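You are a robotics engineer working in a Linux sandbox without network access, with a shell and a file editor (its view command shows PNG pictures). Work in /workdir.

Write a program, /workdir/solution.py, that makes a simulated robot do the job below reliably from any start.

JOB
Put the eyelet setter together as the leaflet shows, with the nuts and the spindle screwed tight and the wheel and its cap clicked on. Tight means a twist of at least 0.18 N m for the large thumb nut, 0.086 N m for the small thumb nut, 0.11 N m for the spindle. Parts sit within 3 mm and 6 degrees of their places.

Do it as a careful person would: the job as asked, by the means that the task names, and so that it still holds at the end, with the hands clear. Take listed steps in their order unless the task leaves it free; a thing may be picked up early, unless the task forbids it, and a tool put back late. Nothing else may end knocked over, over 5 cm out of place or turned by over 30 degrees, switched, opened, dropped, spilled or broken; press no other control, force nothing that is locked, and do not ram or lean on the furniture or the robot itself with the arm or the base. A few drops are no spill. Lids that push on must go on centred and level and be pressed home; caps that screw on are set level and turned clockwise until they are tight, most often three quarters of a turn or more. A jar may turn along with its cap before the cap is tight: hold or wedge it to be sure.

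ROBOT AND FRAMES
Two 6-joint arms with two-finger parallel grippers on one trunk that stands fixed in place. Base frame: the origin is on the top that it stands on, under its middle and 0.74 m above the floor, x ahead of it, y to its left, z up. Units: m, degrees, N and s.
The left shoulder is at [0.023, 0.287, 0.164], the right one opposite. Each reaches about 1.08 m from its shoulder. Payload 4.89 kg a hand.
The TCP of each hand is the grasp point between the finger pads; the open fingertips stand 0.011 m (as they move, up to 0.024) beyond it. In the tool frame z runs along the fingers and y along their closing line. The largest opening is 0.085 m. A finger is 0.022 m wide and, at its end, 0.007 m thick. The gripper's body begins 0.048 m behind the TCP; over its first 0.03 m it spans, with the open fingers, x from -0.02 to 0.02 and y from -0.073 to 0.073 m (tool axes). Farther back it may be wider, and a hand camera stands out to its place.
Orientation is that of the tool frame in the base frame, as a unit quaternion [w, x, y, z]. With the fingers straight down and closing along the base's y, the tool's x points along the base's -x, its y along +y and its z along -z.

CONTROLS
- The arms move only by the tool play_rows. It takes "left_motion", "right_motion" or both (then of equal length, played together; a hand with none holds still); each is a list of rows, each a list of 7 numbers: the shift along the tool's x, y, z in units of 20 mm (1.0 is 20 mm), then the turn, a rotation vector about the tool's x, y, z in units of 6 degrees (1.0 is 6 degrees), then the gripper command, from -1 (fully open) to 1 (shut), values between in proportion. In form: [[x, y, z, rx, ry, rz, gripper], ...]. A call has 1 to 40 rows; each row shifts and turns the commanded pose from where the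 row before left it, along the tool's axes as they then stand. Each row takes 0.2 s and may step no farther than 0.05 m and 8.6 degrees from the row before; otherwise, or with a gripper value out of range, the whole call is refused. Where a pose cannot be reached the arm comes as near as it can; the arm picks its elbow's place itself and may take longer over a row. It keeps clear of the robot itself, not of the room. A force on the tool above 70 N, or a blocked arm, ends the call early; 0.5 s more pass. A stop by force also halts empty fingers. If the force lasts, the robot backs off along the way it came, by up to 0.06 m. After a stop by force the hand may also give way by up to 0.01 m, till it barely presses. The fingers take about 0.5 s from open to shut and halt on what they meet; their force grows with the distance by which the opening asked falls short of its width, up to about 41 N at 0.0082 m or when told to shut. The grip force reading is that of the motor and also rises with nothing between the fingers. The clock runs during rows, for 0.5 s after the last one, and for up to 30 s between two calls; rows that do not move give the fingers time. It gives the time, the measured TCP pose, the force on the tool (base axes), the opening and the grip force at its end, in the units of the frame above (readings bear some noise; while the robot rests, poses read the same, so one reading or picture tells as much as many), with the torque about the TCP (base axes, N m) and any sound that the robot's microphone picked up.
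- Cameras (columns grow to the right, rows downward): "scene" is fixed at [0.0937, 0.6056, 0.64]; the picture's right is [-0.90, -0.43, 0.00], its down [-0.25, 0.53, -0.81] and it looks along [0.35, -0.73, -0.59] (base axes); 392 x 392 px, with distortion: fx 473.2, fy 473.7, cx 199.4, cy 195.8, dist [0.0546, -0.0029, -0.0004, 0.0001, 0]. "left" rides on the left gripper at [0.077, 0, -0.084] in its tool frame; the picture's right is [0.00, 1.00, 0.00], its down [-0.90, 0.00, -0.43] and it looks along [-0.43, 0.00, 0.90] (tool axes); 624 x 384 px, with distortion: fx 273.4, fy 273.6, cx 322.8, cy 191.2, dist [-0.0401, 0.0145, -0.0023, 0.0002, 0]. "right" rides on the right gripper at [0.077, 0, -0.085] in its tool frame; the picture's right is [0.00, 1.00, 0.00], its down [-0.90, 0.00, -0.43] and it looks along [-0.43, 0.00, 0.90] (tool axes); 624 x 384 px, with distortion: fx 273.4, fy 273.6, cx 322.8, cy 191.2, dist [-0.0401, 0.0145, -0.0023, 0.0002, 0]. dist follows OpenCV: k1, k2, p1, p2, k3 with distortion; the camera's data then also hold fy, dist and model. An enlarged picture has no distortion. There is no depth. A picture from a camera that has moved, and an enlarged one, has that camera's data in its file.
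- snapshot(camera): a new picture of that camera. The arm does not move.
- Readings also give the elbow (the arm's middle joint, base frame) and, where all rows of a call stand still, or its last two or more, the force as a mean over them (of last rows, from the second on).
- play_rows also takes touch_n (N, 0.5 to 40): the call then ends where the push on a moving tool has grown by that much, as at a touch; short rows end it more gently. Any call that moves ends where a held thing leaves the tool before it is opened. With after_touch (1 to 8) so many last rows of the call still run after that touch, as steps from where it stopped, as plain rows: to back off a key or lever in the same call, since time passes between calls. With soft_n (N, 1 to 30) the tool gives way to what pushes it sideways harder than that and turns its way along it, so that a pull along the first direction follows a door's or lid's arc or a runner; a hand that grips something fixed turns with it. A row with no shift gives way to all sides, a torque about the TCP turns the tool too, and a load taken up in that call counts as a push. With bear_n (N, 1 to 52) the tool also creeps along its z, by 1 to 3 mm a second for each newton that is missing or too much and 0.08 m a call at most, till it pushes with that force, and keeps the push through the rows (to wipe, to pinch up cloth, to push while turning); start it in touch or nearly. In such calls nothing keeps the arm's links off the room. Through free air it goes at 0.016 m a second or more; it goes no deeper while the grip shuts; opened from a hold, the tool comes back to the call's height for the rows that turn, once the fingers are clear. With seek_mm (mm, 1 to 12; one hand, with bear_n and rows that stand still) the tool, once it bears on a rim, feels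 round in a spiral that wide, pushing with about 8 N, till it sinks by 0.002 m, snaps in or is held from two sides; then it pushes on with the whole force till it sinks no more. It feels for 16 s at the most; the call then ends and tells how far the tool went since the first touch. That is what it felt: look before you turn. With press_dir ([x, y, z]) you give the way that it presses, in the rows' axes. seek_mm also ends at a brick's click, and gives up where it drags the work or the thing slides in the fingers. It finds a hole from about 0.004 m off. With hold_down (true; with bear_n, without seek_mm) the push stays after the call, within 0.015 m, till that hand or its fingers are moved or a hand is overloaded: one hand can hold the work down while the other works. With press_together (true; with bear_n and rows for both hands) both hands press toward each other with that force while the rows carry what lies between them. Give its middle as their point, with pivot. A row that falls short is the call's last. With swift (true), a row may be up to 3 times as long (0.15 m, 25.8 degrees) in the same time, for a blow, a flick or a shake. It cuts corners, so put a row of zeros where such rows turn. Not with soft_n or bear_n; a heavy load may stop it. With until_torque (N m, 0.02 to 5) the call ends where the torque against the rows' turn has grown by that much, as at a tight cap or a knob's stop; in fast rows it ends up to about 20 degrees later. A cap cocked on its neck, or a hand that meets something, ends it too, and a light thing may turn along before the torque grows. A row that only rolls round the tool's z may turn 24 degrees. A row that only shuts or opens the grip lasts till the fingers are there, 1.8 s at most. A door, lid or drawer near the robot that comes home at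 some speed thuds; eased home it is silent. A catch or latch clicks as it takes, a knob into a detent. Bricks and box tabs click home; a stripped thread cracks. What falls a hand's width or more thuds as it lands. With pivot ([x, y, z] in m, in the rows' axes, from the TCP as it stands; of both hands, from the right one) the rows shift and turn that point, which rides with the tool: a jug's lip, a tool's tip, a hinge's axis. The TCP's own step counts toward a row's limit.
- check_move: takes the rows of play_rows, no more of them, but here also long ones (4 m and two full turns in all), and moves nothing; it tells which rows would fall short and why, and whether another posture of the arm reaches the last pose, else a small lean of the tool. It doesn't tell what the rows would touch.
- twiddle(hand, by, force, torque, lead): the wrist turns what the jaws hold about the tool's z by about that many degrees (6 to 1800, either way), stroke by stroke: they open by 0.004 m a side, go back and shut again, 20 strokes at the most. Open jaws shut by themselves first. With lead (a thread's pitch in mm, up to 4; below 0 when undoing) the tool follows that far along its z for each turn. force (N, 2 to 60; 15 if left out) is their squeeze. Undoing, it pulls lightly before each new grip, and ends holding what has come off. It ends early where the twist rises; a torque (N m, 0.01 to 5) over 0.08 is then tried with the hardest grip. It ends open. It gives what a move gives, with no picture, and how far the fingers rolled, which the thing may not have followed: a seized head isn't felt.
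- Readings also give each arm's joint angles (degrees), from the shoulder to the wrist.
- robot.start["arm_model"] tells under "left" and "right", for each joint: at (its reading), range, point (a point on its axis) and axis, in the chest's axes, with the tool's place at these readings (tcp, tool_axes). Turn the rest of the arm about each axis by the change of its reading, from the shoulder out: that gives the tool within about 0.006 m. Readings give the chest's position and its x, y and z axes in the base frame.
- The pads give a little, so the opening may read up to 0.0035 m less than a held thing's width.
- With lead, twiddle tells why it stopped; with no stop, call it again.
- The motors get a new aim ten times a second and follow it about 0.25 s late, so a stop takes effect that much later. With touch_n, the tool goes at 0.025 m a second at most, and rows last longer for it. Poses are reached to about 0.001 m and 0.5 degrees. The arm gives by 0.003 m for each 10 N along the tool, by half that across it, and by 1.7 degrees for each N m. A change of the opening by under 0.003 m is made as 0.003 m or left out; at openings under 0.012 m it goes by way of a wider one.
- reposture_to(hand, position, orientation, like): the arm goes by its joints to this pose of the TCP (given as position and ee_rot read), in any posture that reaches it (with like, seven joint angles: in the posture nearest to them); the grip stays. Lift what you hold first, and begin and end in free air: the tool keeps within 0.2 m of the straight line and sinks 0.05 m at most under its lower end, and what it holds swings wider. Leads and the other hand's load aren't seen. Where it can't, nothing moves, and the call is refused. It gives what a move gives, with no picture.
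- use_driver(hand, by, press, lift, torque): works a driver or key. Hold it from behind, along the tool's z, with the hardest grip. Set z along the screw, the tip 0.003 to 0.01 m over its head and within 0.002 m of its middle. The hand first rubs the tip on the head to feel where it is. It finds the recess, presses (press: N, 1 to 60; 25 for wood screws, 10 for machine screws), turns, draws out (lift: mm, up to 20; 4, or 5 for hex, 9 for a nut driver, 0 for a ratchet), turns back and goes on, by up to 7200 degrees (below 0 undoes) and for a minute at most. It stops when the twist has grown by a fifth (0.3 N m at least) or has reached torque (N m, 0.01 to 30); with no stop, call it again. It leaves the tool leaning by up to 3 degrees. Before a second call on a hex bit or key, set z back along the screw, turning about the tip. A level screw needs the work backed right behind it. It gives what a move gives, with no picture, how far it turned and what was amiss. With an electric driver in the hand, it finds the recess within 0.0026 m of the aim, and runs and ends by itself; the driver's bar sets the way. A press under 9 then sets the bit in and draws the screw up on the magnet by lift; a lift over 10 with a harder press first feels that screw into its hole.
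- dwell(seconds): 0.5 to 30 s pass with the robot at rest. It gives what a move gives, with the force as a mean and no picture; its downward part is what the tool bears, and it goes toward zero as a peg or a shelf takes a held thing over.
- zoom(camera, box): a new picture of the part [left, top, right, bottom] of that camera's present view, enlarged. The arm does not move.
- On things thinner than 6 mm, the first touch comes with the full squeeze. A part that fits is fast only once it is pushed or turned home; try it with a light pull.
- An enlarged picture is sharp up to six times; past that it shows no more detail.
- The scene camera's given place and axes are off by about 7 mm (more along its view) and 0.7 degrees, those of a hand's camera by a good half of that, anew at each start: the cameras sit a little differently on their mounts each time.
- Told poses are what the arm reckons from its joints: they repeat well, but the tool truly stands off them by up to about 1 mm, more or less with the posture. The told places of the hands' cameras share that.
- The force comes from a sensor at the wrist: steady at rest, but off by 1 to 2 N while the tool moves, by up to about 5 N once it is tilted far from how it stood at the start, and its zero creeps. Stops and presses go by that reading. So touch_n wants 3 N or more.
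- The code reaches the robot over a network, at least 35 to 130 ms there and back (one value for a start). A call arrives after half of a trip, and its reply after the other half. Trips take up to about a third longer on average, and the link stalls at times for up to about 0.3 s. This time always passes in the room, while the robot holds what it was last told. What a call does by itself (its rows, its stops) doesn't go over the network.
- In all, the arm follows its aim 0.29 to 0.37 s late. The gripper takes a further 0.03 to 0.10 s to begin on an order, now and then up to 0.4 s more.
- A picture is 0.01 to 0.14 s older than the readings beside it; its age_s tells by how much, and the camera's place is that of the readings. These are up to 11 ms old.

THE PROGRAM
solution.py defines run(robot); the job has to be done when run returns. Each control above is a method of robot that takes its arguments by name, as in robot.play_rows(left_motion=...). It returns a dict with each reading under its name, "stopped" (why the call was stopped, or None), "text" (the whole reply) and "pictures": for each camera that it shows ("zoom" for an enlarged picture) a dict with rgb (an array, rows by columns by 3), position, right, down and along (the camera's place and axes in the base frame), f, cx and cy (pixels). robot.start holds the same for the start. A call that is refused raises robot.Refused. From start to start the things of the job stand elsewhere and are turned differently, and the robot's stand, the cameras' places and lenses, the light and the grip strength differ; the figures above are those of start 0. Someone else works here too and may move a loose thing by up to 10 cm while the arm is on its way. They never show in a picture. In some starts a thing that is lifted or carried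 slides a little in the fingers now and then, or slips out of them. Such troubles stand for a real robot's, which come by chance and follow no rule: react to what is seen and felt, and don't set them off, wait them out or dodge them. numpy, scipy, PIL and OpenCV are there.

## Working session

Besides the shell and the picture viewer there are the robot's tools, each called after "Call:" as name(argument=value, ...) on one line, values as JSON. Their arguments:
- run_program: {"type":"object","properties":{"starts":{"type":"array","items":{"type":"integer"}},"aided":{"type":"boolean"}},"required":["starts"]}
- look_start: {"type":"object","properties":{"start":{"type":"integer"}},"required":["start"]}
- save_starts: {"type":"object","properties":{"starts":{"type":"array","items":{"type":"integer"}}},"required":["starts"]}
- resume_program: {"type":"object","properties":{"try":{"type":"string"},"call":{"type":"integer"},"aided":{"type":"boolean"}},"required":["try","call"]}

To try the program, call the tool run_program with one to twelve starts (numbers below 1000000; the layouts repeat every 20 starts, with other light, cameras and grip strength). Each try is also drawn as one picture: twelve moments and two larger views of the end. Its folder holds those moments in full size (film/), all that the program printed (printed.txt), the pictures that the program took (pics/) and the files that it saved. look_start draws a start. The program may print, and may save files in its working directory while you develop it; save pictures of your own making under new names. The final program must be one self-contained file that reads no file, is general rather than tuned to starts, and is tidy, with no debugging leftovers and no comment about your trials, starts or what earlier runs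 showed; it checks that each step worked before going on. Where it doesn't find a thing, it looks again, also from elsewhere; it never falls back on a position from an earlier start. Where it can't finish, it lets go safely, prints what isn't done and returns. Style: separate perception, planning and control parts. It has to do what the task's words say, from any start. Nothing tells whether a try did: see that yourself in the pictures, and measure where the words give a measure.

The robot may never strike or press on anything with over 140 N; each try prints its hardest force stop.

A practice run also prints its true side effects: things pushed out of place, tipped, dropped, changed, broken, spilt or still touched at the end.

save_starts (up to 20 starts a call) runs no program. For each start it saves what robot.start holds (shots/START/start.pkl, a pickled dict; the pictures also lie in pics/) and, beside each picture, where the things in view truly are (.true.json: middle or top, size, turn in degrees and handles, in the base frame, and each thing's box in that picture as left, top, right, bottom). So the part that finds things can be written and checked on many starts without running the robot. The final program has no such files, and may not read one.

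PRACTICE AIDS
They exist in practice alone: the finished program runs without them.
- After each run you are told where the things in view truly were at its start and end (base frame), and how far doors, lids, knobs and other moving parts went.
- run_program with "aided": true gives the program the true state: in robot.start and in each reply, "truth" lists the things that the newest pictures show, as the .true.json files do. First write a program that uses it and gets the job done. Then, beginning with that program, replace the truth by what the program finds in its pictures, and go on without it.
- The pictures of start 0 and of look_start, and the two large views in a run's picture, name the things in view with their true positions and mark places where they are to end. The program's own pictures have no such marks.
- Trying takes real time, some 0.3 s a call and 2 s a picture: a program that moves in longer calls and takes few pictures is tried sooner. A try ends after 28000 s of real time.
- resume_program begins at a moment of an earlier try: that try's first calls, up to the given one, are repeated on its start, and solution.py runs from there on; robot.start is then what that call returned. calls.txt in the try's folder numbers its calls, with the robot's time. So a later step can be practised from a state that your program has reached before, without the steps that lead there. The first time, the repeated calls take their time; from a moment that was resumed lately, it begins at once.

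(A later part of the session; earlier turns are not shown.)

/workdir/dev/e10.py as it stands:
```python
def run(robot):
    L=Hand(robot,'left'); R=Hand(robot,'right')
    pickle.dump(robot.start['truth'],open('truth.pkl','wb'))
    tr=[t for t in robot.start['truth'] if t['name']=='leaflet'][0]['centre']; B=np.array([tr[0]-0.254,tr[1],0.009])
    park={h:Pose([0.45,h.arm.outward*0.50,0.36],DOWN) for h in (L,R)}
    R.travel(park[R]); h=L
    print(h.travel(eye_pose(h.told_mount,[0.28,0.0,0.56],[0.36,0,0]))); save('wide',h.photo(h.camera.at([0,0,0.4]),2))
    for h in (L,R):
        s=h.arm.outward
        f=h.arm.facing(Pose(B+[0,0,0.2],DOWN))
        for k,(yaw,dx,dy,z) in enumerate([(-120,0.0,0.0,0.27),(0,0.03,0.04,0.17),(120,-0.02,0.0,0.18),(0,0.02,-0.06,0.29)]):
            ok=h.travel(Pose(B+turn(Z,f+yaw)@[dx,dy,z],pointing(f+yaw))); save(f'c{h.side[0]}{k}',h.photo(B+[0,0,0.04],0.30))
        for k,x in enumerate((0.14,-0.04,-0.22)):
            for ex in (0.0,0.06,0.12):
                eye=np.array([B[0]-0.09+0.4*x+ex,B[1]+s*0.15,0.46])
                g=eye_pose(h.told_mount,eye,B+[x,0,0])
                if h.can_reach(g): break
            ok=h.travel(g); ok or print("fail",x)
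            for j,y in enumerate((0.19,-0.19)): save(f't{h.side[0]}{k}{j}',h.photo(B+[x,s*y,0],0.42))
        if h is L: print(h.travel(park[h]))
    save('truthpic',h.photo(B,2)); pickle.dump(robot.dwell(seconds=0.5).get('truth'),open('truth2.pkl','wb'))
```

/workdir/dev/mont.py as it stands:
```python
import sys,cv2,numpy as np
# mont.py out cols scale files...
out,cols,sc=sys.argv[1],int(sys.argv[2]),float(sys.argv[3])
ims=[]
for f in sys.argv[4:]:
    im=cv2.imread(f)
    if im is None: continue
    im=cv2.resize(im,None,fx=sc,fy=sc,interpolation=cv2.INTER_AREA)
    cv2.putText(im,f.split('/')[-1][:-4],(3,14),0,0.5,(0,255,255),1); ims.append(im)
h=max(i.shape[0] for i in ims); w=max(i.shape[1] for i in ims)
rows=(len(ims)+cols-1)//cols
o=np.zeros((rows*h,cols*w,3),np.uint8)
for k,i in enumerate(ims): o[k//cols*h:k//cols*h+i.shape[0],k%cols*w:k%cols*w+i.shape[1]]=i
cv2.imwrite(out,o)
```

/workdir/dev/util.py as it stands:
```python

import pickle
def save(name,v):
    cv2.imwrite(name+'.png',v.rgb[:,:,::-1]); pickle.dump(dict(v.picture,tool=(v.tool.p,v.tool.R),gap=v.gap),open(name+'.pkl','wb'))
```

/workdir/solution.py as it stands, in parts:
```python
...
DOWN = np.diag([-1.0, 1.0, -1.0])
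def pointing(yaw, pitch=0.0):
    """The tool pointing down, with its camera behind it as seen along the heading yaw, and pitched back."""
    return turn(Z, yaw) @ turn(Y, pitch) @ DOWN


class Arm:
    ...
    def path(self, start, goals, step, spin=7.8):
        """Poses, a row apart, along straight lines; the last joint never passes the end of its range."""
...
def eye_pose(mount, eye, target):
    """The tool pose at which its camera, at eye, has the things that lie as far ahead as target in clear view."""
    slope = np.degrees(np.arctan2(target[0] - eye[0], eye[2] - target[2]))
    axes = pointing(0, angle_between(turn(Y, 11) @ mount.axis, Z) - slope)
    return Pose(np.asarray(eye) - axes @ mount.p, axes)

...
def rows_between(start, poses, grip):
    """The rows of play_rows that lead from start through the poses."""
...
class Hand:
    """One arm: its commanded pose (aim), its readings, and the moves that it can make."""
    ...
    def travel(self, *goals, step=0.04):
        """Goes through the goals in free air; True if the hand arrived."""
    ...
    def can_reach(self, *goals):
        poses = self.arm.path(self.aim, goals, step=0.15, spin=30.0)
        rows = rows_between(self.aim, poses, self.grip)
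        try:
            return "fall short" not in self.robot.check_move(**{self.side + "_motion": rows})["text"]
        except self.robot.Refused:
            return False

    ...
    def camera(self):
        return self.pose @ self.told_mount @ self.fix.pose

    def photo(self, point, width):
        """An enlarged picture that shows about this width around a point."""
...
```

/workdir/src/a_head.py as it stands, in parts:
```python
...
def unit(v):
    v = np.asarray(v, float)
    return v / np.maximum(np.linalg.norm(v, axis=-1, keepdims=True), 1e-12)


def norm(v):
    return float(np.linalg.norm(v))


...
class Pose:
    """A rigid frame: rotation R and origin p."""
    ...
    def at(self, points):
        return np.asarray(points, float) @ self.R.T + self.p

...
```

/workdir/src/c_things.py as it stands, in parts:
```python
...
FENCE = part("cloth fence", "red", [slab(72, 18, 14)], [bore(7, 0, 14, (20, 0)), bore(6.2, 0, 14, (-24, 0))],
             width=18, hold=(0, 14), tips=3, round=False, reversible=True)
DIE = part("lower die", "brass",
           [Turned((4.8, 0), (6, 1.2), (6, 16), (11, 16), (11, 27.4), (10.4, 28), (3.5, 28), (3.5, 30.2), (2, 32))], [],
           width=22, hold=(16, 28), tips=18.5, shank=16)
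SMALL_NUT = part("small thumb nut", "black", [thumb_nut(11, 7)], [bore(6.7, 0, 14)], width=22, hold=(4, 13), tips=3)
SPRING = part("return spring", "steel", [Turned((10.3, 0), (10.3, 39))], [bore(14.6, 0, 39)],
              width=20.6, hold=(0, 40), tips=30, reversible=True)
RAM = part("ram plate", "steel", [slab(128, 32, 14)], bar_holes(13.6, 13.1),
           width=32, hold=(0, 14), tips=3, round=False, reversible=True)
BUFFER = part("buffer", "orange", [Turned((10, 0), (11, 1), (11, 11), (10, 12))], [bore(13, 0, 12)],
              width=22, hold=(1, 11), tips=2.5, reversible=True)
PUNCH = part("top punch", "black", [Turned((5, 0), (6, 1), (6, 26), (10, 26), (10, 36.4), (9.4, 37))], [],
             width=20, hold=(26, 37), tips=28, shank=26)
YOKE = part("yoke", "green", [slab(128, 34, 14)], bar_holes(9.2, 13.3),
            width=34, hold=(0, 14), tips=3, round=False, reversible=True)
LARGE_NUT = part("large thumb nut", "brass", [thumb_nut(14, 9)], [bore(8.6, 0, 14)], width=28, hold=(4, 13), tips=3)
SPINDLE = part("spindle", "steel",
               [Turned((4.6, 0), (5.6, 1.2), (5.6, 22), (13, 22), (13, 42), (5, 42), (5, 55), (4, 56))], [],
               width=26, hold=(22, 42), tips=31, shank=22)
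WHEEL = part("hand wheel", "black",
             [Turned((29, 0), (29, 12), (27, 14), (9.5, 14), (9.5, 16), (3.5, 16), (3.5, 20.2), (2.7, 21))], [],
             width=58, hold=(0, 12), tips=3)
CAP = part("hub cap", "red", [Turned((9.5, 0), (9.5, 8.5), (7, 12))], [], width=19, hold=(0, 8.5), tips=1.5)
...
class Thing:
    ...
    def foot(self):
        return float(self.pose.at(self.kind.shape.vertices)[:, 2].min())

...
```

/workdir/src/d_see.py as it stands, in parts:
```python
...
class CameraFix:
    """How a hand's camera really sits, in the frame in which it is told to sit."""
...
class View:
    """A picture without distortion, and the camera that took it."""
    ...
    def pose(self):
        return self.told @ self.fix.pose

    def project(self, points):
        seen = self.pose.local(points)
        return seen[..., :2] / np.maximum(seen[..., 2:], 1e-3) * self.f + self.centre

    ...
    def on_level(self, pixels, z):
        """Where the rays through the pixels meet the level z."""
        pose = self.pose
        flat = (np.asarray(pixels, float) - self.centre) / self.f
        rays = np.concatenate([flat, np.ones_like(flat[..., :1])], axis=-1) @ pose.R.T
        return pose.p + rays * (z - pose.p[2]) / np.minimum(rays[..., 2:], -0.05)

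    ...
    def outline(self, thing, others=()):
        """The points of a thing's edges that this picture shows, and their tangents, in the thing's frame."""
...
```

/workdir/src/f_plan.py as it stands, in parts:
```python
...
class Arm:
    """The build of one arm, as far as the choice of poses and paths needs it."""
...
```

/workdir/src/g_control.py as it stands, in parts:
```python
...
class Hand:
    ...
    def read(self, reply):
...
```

View /workdir/pics/m1.png

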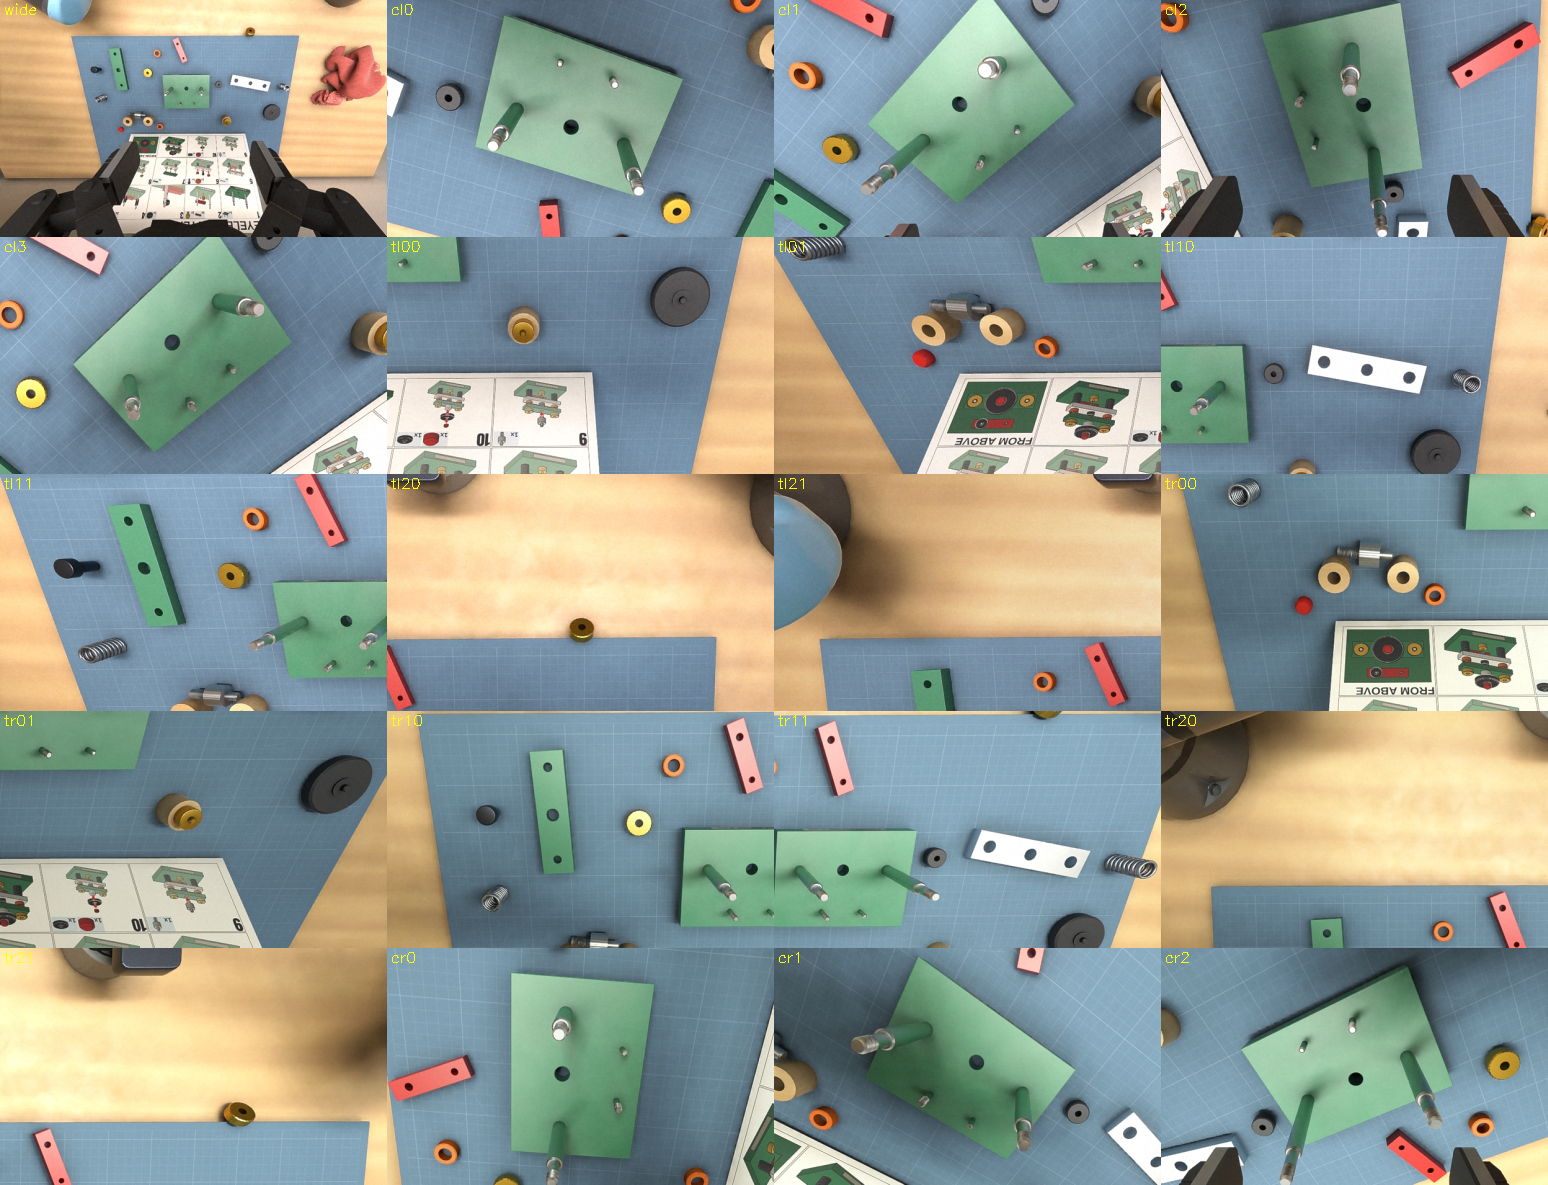

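```bash
cd /workdir
cat > dev/h.py <<'EOF'
import sys,pickle,glob,json,time,os
os.chdir('/workdir')
for f in sorted(glob.glob('src/[a-f]_*.py')): exec(compile(open(f).read(),f,'exec'))
def rundir(n): return glob.glob(f'runs/01[23]_start{n}')[0]
def load(f,fix=None):
    p=pickle.load(open(f,'rb')); return View(p,fix or CameraFix(),Pose(*p['tool']),p['gap'])
def truth(n):
    out=[]
    L=[pickle.load(open(rundir(n)+'/'+k,'rb')) for k in ('truth2.pkl','truth.pkl')]
    for f in glob.glob(f'shots/{n%20}/pics/*.true.json'):
        d=json.load(open(f)); L.append(d if isinstance(d,list) else d['things'])
    for l in L:
        for t in l or []:
            if not any(o['name']==t['name'] and norm(np.subtract(o['centre'],t['centre']))<0.005 for o in out): out.append(t)
    return out
def overlay(v,things,sc=1.,others=(),label=True):
    im=cv2.resize(v.rgb[:,:,::-1].copy(),None,fx=sc,fy=sc,interpolation=cv2.INTER_CUBIC)
    for t in things:
        P,_=v.outline(t,[*things,*others])
        for u in v.project(t.pose.at(P)): cv2.circle(im,tuple(np.round((u+.5)*sc-.5).astype(int)),0 if sc<1.5 else 1,(255,0,255),-1)
        if len(P) and label: cv2.putText(im,f'{t.kind.name.split()[-1]} {t.score:.2f}',tuple((v.project(t.middle)*sc+[8,-14]).astype(int)),0,0.4,(0,0,0),1)
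    return im
def mont(ims,cols,out='pics/m1.png',sc=1):
    ims=[cv2.resize(i,None,fx=sc,fy=sc,interpolation=cv2.INTER_AREA) for i in ims]
    h=max(i.shape[0] for i in ims); w=max(i.shape[1] for i in ims); o=np.zeros((-(-len(ims)//cols)*h,cols*w,3),np.uint8)
    for k,i in enumerate(ims): o[k//cols*h:k//cols*h+i.shape[0],k%cols*w:k%cols*w+i.shape[1]]=i
    cv2.imwrite(out,o)
EOF
python - <<'EOF'
exec(open('/workdir/dev/h.py').read())
ims=[]
for n in range(20,40):
    v=load(rundir(n)+'/wide.pkl'); s=pickle.load(open(f'shots/{n%20}/start.pkl','rb'))
    print(n,v.tool.p.round(3),round(v.tool.tilt,1),Arm(s,'left').foot.round(3),Arm(s,'right').foot.round(3),s['left_position'],s['right_position'],len(truth(n)))
    ims.append(v.rgb[:,:,::-1])
mont(ims,4,sc=0.6)
EOF
```

```text
20 [ 0.346 -0.     0.467] 173.9 [0.06  0.42  0.164] [ 0.06  -0.42   0.164] [0.542, 0.1448, 0.3648] [0.6544, -0.2798, 0.3011] 17
21 [ 0.346 -0.001  0.467] 173.8 [0.06  0.42  0.164] [ 0.06  -0.42   0.164] [0.5433, 0.1393, 0.3248] [0.5371, -0.2681, 0.3274] 18
22 [ 0.346 -0.001  0.467] 173.7 [0.06  0.42  0.164] [ 0.06  -0.42   0.164] [0.4776, 0.5831, 0.2925] [0.4706, 0.0639, 0.286] 17
23 [ 0.347 -0.001  0.467] 173.7 [0.06  0.42  0.164] [ 0.06  -0.42   0.164] [0.5162, 0.2195, 0.3494] [0.5155, -0.2219, 0.3364] 17
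24 [ 0.347 -0.     0.467] 173.8 [0.06  0.42  0.164] [ 0.06  -0.42   0.164] [0.5512, 0.3609, 0.2662] [0.6029, -0.1681, 0.261] 17
25 [ 0.346 -0.     0.467] 173.6 [0.06  0.42  0.164] [ 0.06  -0.42   0.164] [0.5813, 0.3917, 0.2637] [0.5569, -0.0672, 0.2993] 18
26 [ 0.347 -0.001  0.467] 173.9 [0.06  0.42  0.164] [ 0.06  -0.42   0.164] [0.4859, 0.5416, 0.36] [0.474, 0.0212, 0.2628] 17
27 [ 0.347 -0.     0.467] 173.8 [0.06  0.42  0.164] [ 0.06  -0.42   0.164] [0.4544, 0.4926, 0.3034] [0.5598, -0.0367, 0.2832] 17
28 [ 0.346 -0.001  0.467] 173.9 [0.06  0.42  0.164] [ 0.06  -0.42   0.164] [0.6279, 0.457, 0.2611] [0.6078, -0.1489, 0.2781] 17
29 [0.372 0.058 0.437] 175.3 [0.06  0.42  0.164] [ 0.06  -0.42   0.164] [0.5065, 0.2413, 0.2697] [0.5186, -0.2154, 0.2591] 18
30 [0.381 0.059 0.435] 175.3 [0.06  0.42  0.164] [ 0.06  -0.42   0.164] [0.5107, 0.2329, 0.3389] [0.5292, -0.1869, 0.2615] 17
31 [0.391 0.055 0.433] 175.4 [0.06  0.42  0.164] [ 0.06  -0.42   0.164] [0.5313, 0.1815, 0.348] [0.5329, -0.1755, 0.2657] 18
32 [0.398 0.053 0.433] 175.6 [0.06  0.42  0.164] [ 0.06  -0.42   0.164] [0.5267, 0.1938, 0.3569] [0.5782, -0.1831, 0.267] 18
33 [ 0.347 -0.     0.467] 173.6 [0.06  0.42  0.164] [ 0.06  -0.42   0.164] [0.4885, 0.4432, 0.329] [0.5546, -0.0809, 0.2781] 18
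34 [ 0.347 -0.     0.467] 173.9 [0.06  0.42  0.164] [ 0.06  -0.42   0.164] [0.4957, 0.2632, 0.3374] [0.5321, -0.1776, 0.2879] 17
35 [0.402 0.065 0.433] 175.2 [0.06  0.42  0.164] [ 0.06  -0.42   0.164] [0.4725, 0.3031, 0.3247] [0.5394, -0.1553, 0.3224] 18
36 [ 0.346 -0.     0.468] 173.9 [0.06  0.42  0.164] [ 0.06  -0.42   0.164] [0.554, 0.0879, 0.3484] [0.5789, -0.4851, 0.2859] 18
37 [ 0.348 -0.     0.467] 173.5 [0.06  0.42  0.164] [ 0.06  -0.42   0.164] [0.5002, 0.2542, 0.2982] [0.544, -0.1377, 0.3488] 18
38 [0.38  0.045 0.434] 175.3 [0.06  0.42  0.164] [ 0.06  -0.42   0.164] [0.5188, 0.2135, 0.2881] [0.5447, -0.1341, 0.3202] 17
39 [ 0.347 -0.     0.468] 173.9 [0.06  0.42  0.164] [ 0.06  -0.42   0.164] [0.5009, 0.2535, 0.3468] [0.5469, -0.1288, 0.3117] 18
```

View /workdir/pics/m1.png

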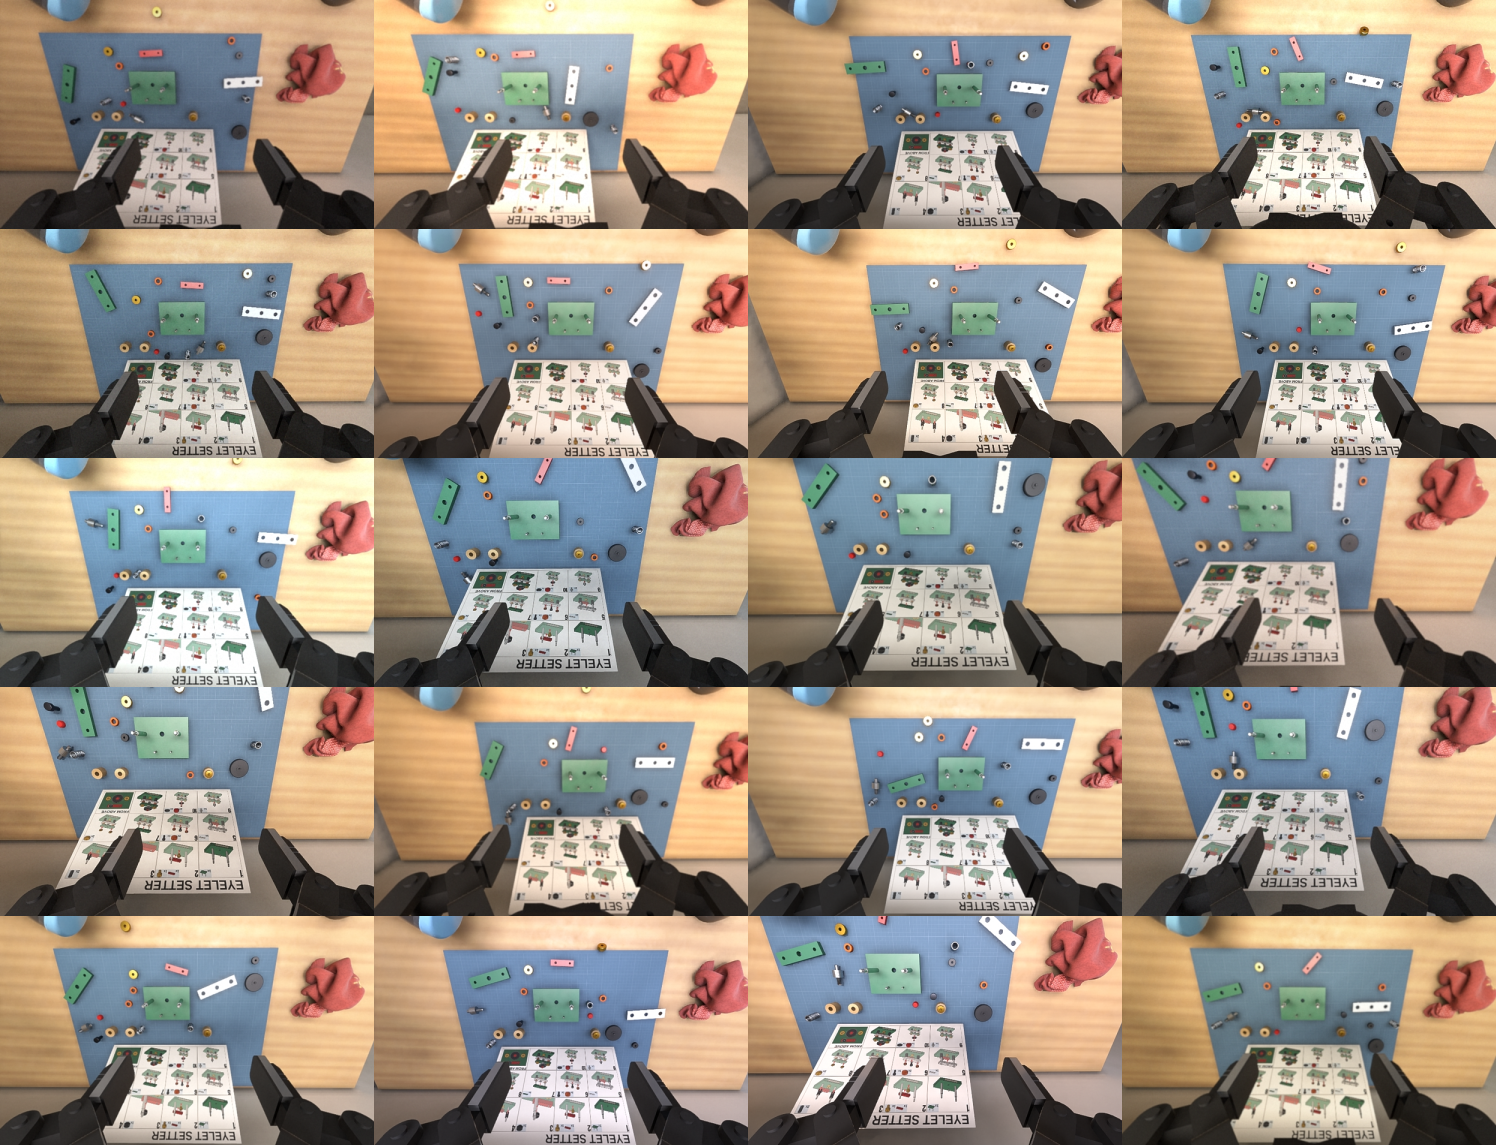

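```bash
cd /workdir && for n in 0 1 2 3 9 10 11 12 15 18 19; do python -c "
import json;d=json.load(open('shots/$n/pics/000_scene.json'));print($n,d['position'])"; done; cat > dev/e11.py <<'EOF'
def run(robot):
    L=Hand(robot,'left'); R=Hand(robot,'right')
    R.travel(Pose([0.45,-0.50,0.36],DOWN)); h=L
    g=eye_pose(h.told_mount,[0.28,0.0,0.56],[0.36,0,0])
    print(robot.check_move(left_motion=rows_between(h.aim,h.arm.path(h.aim,[g],0.04),-1))['text'][:600])
    h.travel(g); print(h.reply['text'][:900])
EOF
cat src/{a_head,b_shapes,c_things,d_see,f_plan,g_control}.py dev/util.py dev/e11.py > solution.py
```

```text
0 [0.0937, 0.6056, 0.64]
1 [-0.1373, 0.9846, 0.617]
2 [0.0769, -0.13, 1.0864]
3 [0.1216, -0.1148, 1.0552]
9 [0.0601, 0.8225, 0.5061]
10 [0.0321, -0.1542, 1.0383]
11 [0.0236, 0.0886, 1.0662]
12 [0.0774, -0.0464, 1.0447]
15 [0.0812, -0.0352, 1.0514]
18 [0.0185, -0.0194, 1.0477]
19 [0.0826, 0.8369, 0.3792]
```

Call:
run_program(starts=[29], aided=true)

```text
start 29: the program ran to its end; ended at 6 s after 3 calls; force stops 0; side effects: none; picture: runs/014_start29/film.png
truly, at the start (base frame, m): lower die middle [0.43, 0.095, 0.037], turned -90.0 degrees; cloth fence middle [0.197, -0.005, 0.016], turned -31.0 degrees; return spring middle [0.358, 0.272, 0.029], turned -136.0 degrees; buffer middle [0.447, 0.148, 0.015], turned -82.0 degrees; return spring middle [0.399, -0.334, 0.029], turned -179.0 degrees; buffer middle [0.26, -0.17, 0.015], turned 28.0 degrees; ram plate middle [0.192, 0.234, 0.016], turned 34.0 degrees; top punch middle [0.457, -0.18, 0.028], turned -63.0 degrees; yoke middle [0.278, -0.296, 0.016], turned -33.0 degrees; large thumb nut middle [0.096, 0.061, 0.007], turned -72.0 degrees; large thumb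 nut middle [0.215, -0.175, 0.016], turned 90.0 degrees; small thumb nut middle [0.334, 0.099, 0.016], turned -141.0 degrees; spindle middle [0.52, -0.285, 0.022], turned -152.0 degrees; hand wheel middle [0.433, 0.222, 0.02], turned 161.0 degrees; hub cap middle [0.451, -0.31, 0.015], turned -89.0 degrees; leaflet middle [0.584, -0.04, 0.142], turned -90.0 degrees
truly, at the end (base frame, m): lower die middle [0.43, 0.095, 0.037], turned -90.0 degrees; cloth fence middle [0.197, -0.005, 0.016], turned -31.0 degrees; return spring middle [0.358, 0.272, 0.029], turned -136.0 degrees; buffer middle [0.447, 0.148, 0.015], turned -82.0 degrees; return spring middle [0.399, -0.334, 0.029], turned -179.0 degrees; buffer middle [0.26, -0.17, 0.015], turned 28.0 degrees; ram plate middle [0.192, 0.234, 0.016], turned 34.0 degrees; top punch middle [0.457, -0.18, 0.028], turned -63.0 degrees; yoke middle [0.278, -0.296, 0.016], turned -33.0 degrees; large thumb nut middle [0.096, 0.061, 0.007], turned -72.0 degrees; large thumb nut middle [0.215, -0.175, 0.016], turned 90.0 degrees; small thumb nut middle [0.334, 0.099, 0.016], turned -141.0 degrees; spindle middle [0.52, -0.285, 0.022], turned -152.0 degrees; hand wheel middle [0.433, 0.222, 0.02], turned 161.0 degrees; hub cap middle [0.451, -0.31, 0.015], turned -89.0 degrees; leaflet middle [0.584, -0.04, 0.142], turned -90.0 degrees
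every row is in reach
time_s: 5.9
left_position: [0.3674, 0.0581, 0.4262]
left_ee_rot: [-0.042, -0.001, 0.999, 0.005]
left_force: [-0.2, -1.0, 0.7]
left_wrist_torque: [0.14, -0.04, 0.0]
left_finger_gap: 0.0852
left_grip_force: 0.1
left_joint angles: [32.2, -1.4, 0.0, 78.7, 72.9, 87.9, 32.1]
left_elbow: [0.0468, 0.4201, 0.589]
right_position: [0.4497, -0.4997, 0.3596]
right_ee_rot: [0.0, 0.0, 1.0, 0.0]
right_force: [-0.1, 0.1, 0.1]
right_wrist_torque: [0.0, -0.01, 0.01]
right_finger_gap: 0.0852
right_grip_force: 0.1
right_joint angles: [-31.2, -15.9, 0.0, 101.7, 85.8, 90.0, -31.2]
right_elbow: [-0.0359, -0.3541, 0.5731]
left joints allow a turn about the tool's z of: [200.0, -140.0]
the left forearm leant on something, up to 54 N
chest position: [-0.0001, 0.0, 0.1639]
chest axes: [[1.0, 0.0, 0.0], [0.0, 1.0, 0.0], [0.0, 0.0, 1.0]]
hardest press of base, trunk or arm so far: 46 N
stops so far: 1
stopped in row
```

View /workdir/runs/014_start29/film.png

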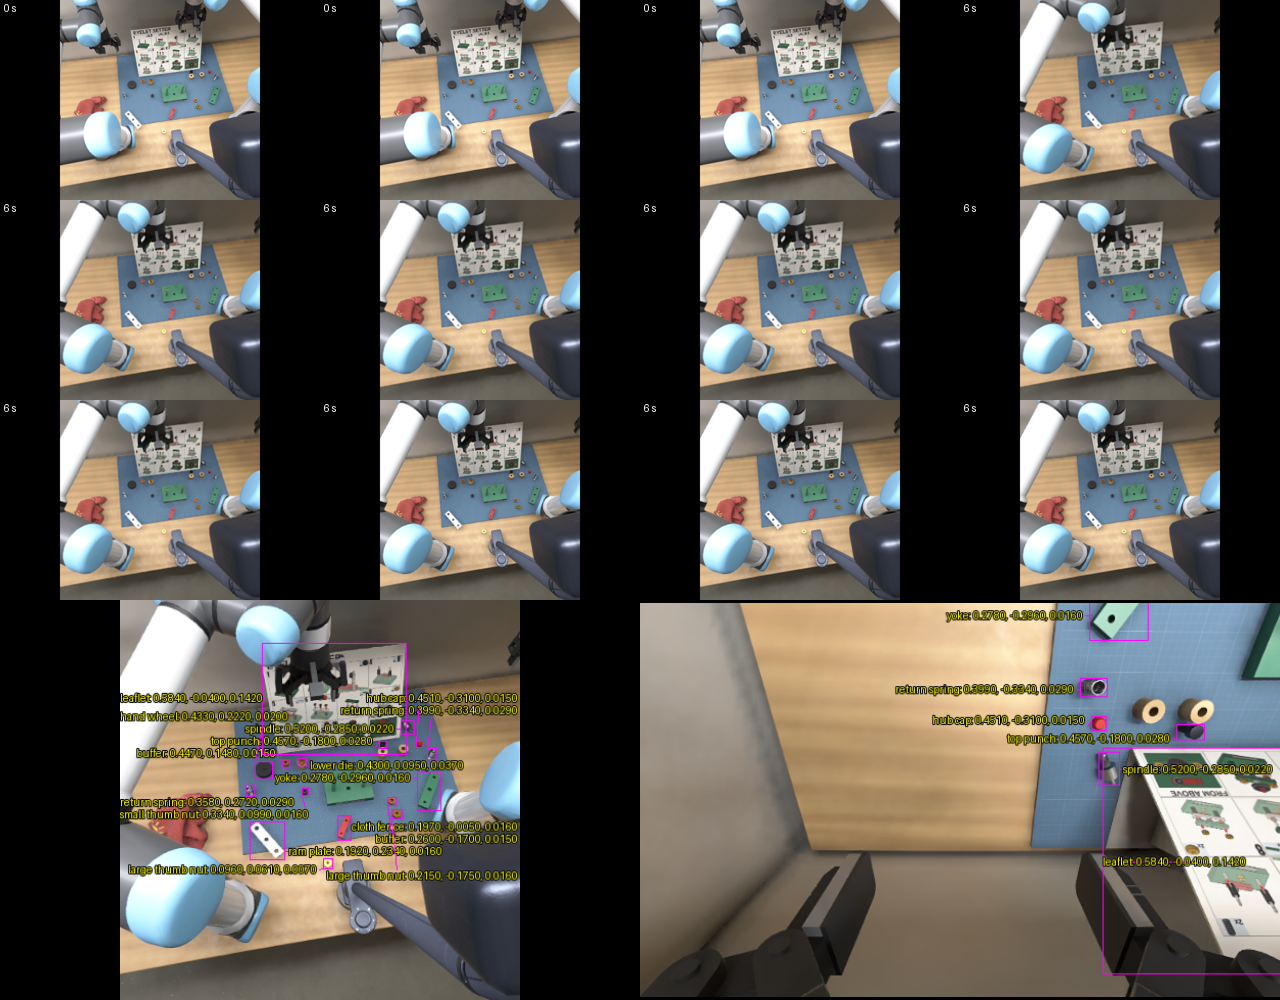

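```bash
cd /workdir && cat > dev/e11.py <<'EOF'
def run(robot):
    L=Hand(robot,'left'); R=Hand(robot,'right')
    L.travel(Pose([0.45,0.50,0.30],DOWN)); h=R
    for k,(p,yaw,pitch) in enumerate([([0.42,-0.1,0.30],35,-85),([0.45,0.0,0.36],50,-85),([0.40,0.0,0.25],50,-75)]):
        g=Pose(p,pointing(yaw,pitch))
        if h.can_reach(g): h.travel(g); save(f'u{k}',h.photo(h.camera.at([0,0,0.4]),2)); print(k,h.stopped)
EOF
cat src/{a_head,b_shapes,c_things,d_see,f_plan,g_control}.py dev/util.py dev/e11.py > solution.py
```

```text
(no output)
```

Call:
run_program(starts=[29], aided=true)

```text
start 29: the program ran to its end; ended at 9 s after 10 calls; force stops 0; side effects: none; picture: runs/015_start29/film.png
truly, at the start (base frame, m): lower die middle [0.43, 0.095, 0.037], turned -90.0 degrees; cloth fence middle [0.197, -0.005, 0.016], turned -31.0 degrees; return spring middle [0.358, 0.272, 0.029], turned -136.0 degrees; buffer middle [0.447, 0.148, 0.015], turned -82.0 degrees; return spring middle [0.399, -0.334, 0.029], turned -179.0 degrees; buffer middle [0.26, -0.17, 0.015], turned 28.0 degrees; ram plate middle [0.192, 0.234, 0.016], turned 34.0 degrees; top punch middle [0.457, -0.18, 0.028], turned -63.0 degrees; yoke middle [0.278, -0.296, 0.016], turned -33.0 degrees; large thumb nut middle [0.096, 0.061, 0.007], turned -72.0 degrees; large thumb nut middle [0.215, -0.175, 0.016], turned 90.0 degrees; small thumb nut middle [0.334, 0.099, 0.016], turned -141.0 degrees; spindle middle [0.52, -0.285, 0.022], turned -152.0 degrees; hand wheel middle [0.433, 0.222, 0.02], turned 161.0 degrees; hub cap middle [0.451, -0.31, 0.015], turned -89.0 degrees; leaflet middle [0.584, -0.04, 0.142], turned -90.0 degrees
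truly, at the end (base frame, m): lower die middle [0.43, 0.095, 0.037], turned -90.0 degrees; cloth fence middle [0.197, -0.005, 0.016], turned -31.0 degrees; return spring middle [0.358, 0.272, 0.029], turned -136.0 degrees; buffer middle [0.447, 0.148, 0.015], turned -82.0 degrees; buffer middle [0.26, -0.17, 0.015], turned 28.0 degrees; ram plate middle [0.192, 0.234, 0.016], turned 34.0 degrees; yoke middle [0.278, -0.296, 0.016], turned -33.0 degrees; large thumb nut middle [0.096, 0.061, 0.007], turned -72.0 degrees; large thumb nut middle [0.215, -0.175, 0.016], turned 90.0 degrees; small thumb nut middle [0.334, 0.099, 0.016], turned -141.0 degrees; spindle middle [0.52, -0.285, 0.022], turned -152.0 degrees; hand wheel middle [0.433, 0.222, 0.02], turned 161.0 degrees; leaflet middle [0.584, -0.04, 0.142], turned -90.0 degrees; setter base middle [0.33, -0.04, 0.071], turned -90.0 degrees; blue project board middle [0.42, -0.04, 0.019], turned -90.0 degrees
0 None
1 None
2 None
```

```bash
cd /workdir && python dev/mont.py pics/m1.png 3 0.8 runs/015_start29/u?.png shots/{19,9,1}/pics/000_scene.png
```

```text
(no output)
```

View /workdir/pics/m1.png

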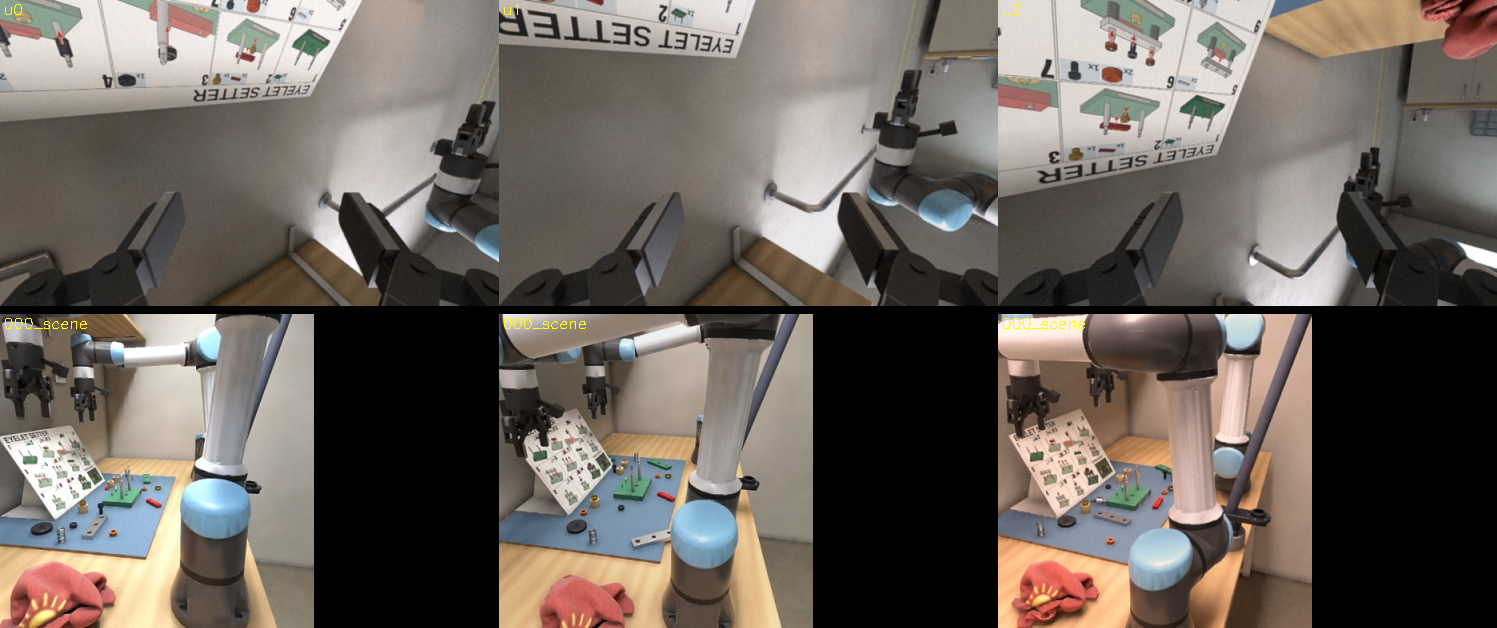

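```bash
cd /workdir && python - <<'EOF'
exec(open('/workdir/dev/h.py').read())
def tri(obs):
    A=np.zeros((3,3));b=np.zeros(3)
    for f,uv in obs:
        v=load(f); d=unit(np.r_[(np.array(uv)-v.centre)/v.f,1]@v.pose.R.T); M=np.eye(3)-np.outer(d,d); A+=M;b+=M@v.pose.p
    return np.linalg.solve(A,b).round(3)
R='runs/015_start29/'
print('bracket tip',tri([(R+'u0.pkl',(292/.8,228/.8)),(R+'u1.pkl',(236/.8,229/.8))]))
print('bracket corner',tri([(R+'u0.pkl',(292/.8,258/.8)),(R+'u1.pkl',(237/.8,262/.8))]))
print('shelf corner',tri([(R+'u0.pkl',(310/.8,237/.8)),(R+'u1.pkl',(262/.8,236/.8))]))
mont([load(f'{rundir(n)}/t{k}.pkl').rgb[:,:,::-1] for n in (29,30) for k in ('l20','r20','r21')],3,sc=0.8)
EOF
```

```text
bracket tip [0.684 0.2   0.636]
bracket corner [0.65  0.17  0.693]
shelf corner [0.733 0.352 0.789]
```

View /workdir/pics/m1.png

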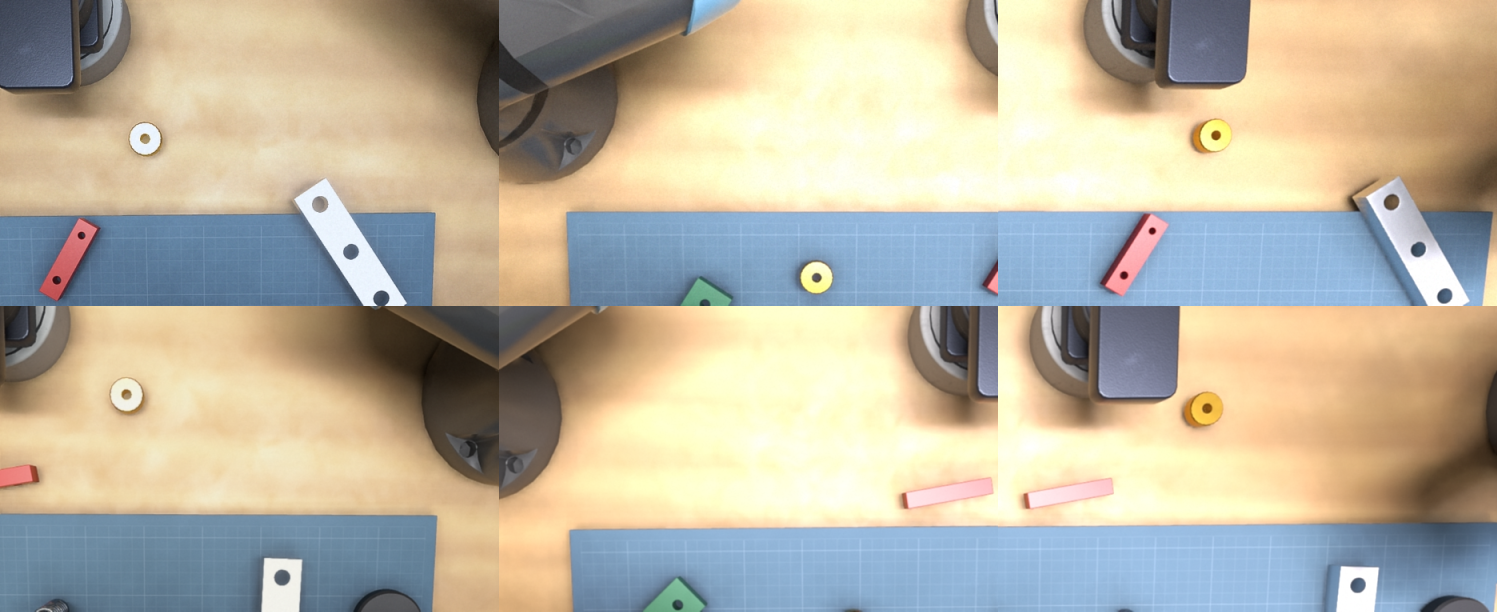

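```bash
cd /workdir && python - <<'EOF'
exec(open('/workdir/dev/h.py').read())
def tri(obs):
    A=np.zeros((3,3));b=np.zeros(3)
    for f,uv in obs:
        v=load(f); d=unit(np.r_[(np.array(uv)-v.centre)/v.f,1]@v.pose.R.T); M=np.eye(3)-np.outer(d,d); A+=M;b+=M@v.pose.p
    return np.linalg.solve(A,b).round(3)
R=rundir(29)+'/'
p=tri([(R+'tl20.pkl',(73/.8,87/.8)),(R+'tr21.pkl',(247/.8,81/.8))]); print(p, load(R+'tr21.pkl').on_level([169/.8,81/.8],p[2]))
# colours of the parts
names={'cloth fence':FENCE,'lower die':DIE,'return spring':SPRING,'buffer':BUFFER,'ram plate':RAM,'top punch':PUNCH,'yoke':YOKE,'large thumb nut':LARGE_NUT,'small thumb nut':SMALL_NUT,'spindle':SPINDLE,'hand wheel':WHEEL,'hub cap':CAP}
print([t for t in truth(23) if t['name'] in('large thumb nut','spindle','leaflet')],[t for t in truth(21) if 'board' in t['name']])
EOF
```

```text
[0.074 0.026 0.114] [ 0.0722695  -0.02483581  0.114     ]
[{'name': 'large thumb nut', 'centre': [0.202, 0.156, 0.012], 'size': [0.028, 0.028, 0.014], 'yaw': -60.0, 'tilt': 38, 'foot_top_z': [-0.006, 0.029]}, {'name': 'large thumb nut', 'centre': [0.319, -0.163, 0.016], 'size': [0.028, 0.028, 0.014], 'yaw': 118.0, 'tilt': 0, 'foot_top_z': [0.009, 0.023]}, {'name': 'spindle', 'centre': [0.46, -0.213, 0.022], 'size': [0.026, 0.026, 0.056], 'yaw': -96.0, 'tilt': 90, 'foot_top_z': [0.009, 0.035]}, {'name': 'leaflet', 'centre': [0.634, -0.04, 0.142], 'size': [0.42, 0.193, 0.265], 'yaw': -90.0, 'tilt': 0, 'foot_top_z': [0.009, 0.274]}] [{'name': 'blue project board', 'centre': [0.47, -0.14, 0.019], 'size': [0.7, 0.52, 0.037], 'yaw': -90.0, 'tilt': 0, 'foot_top_z': [0.0, 0.037]}]
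```

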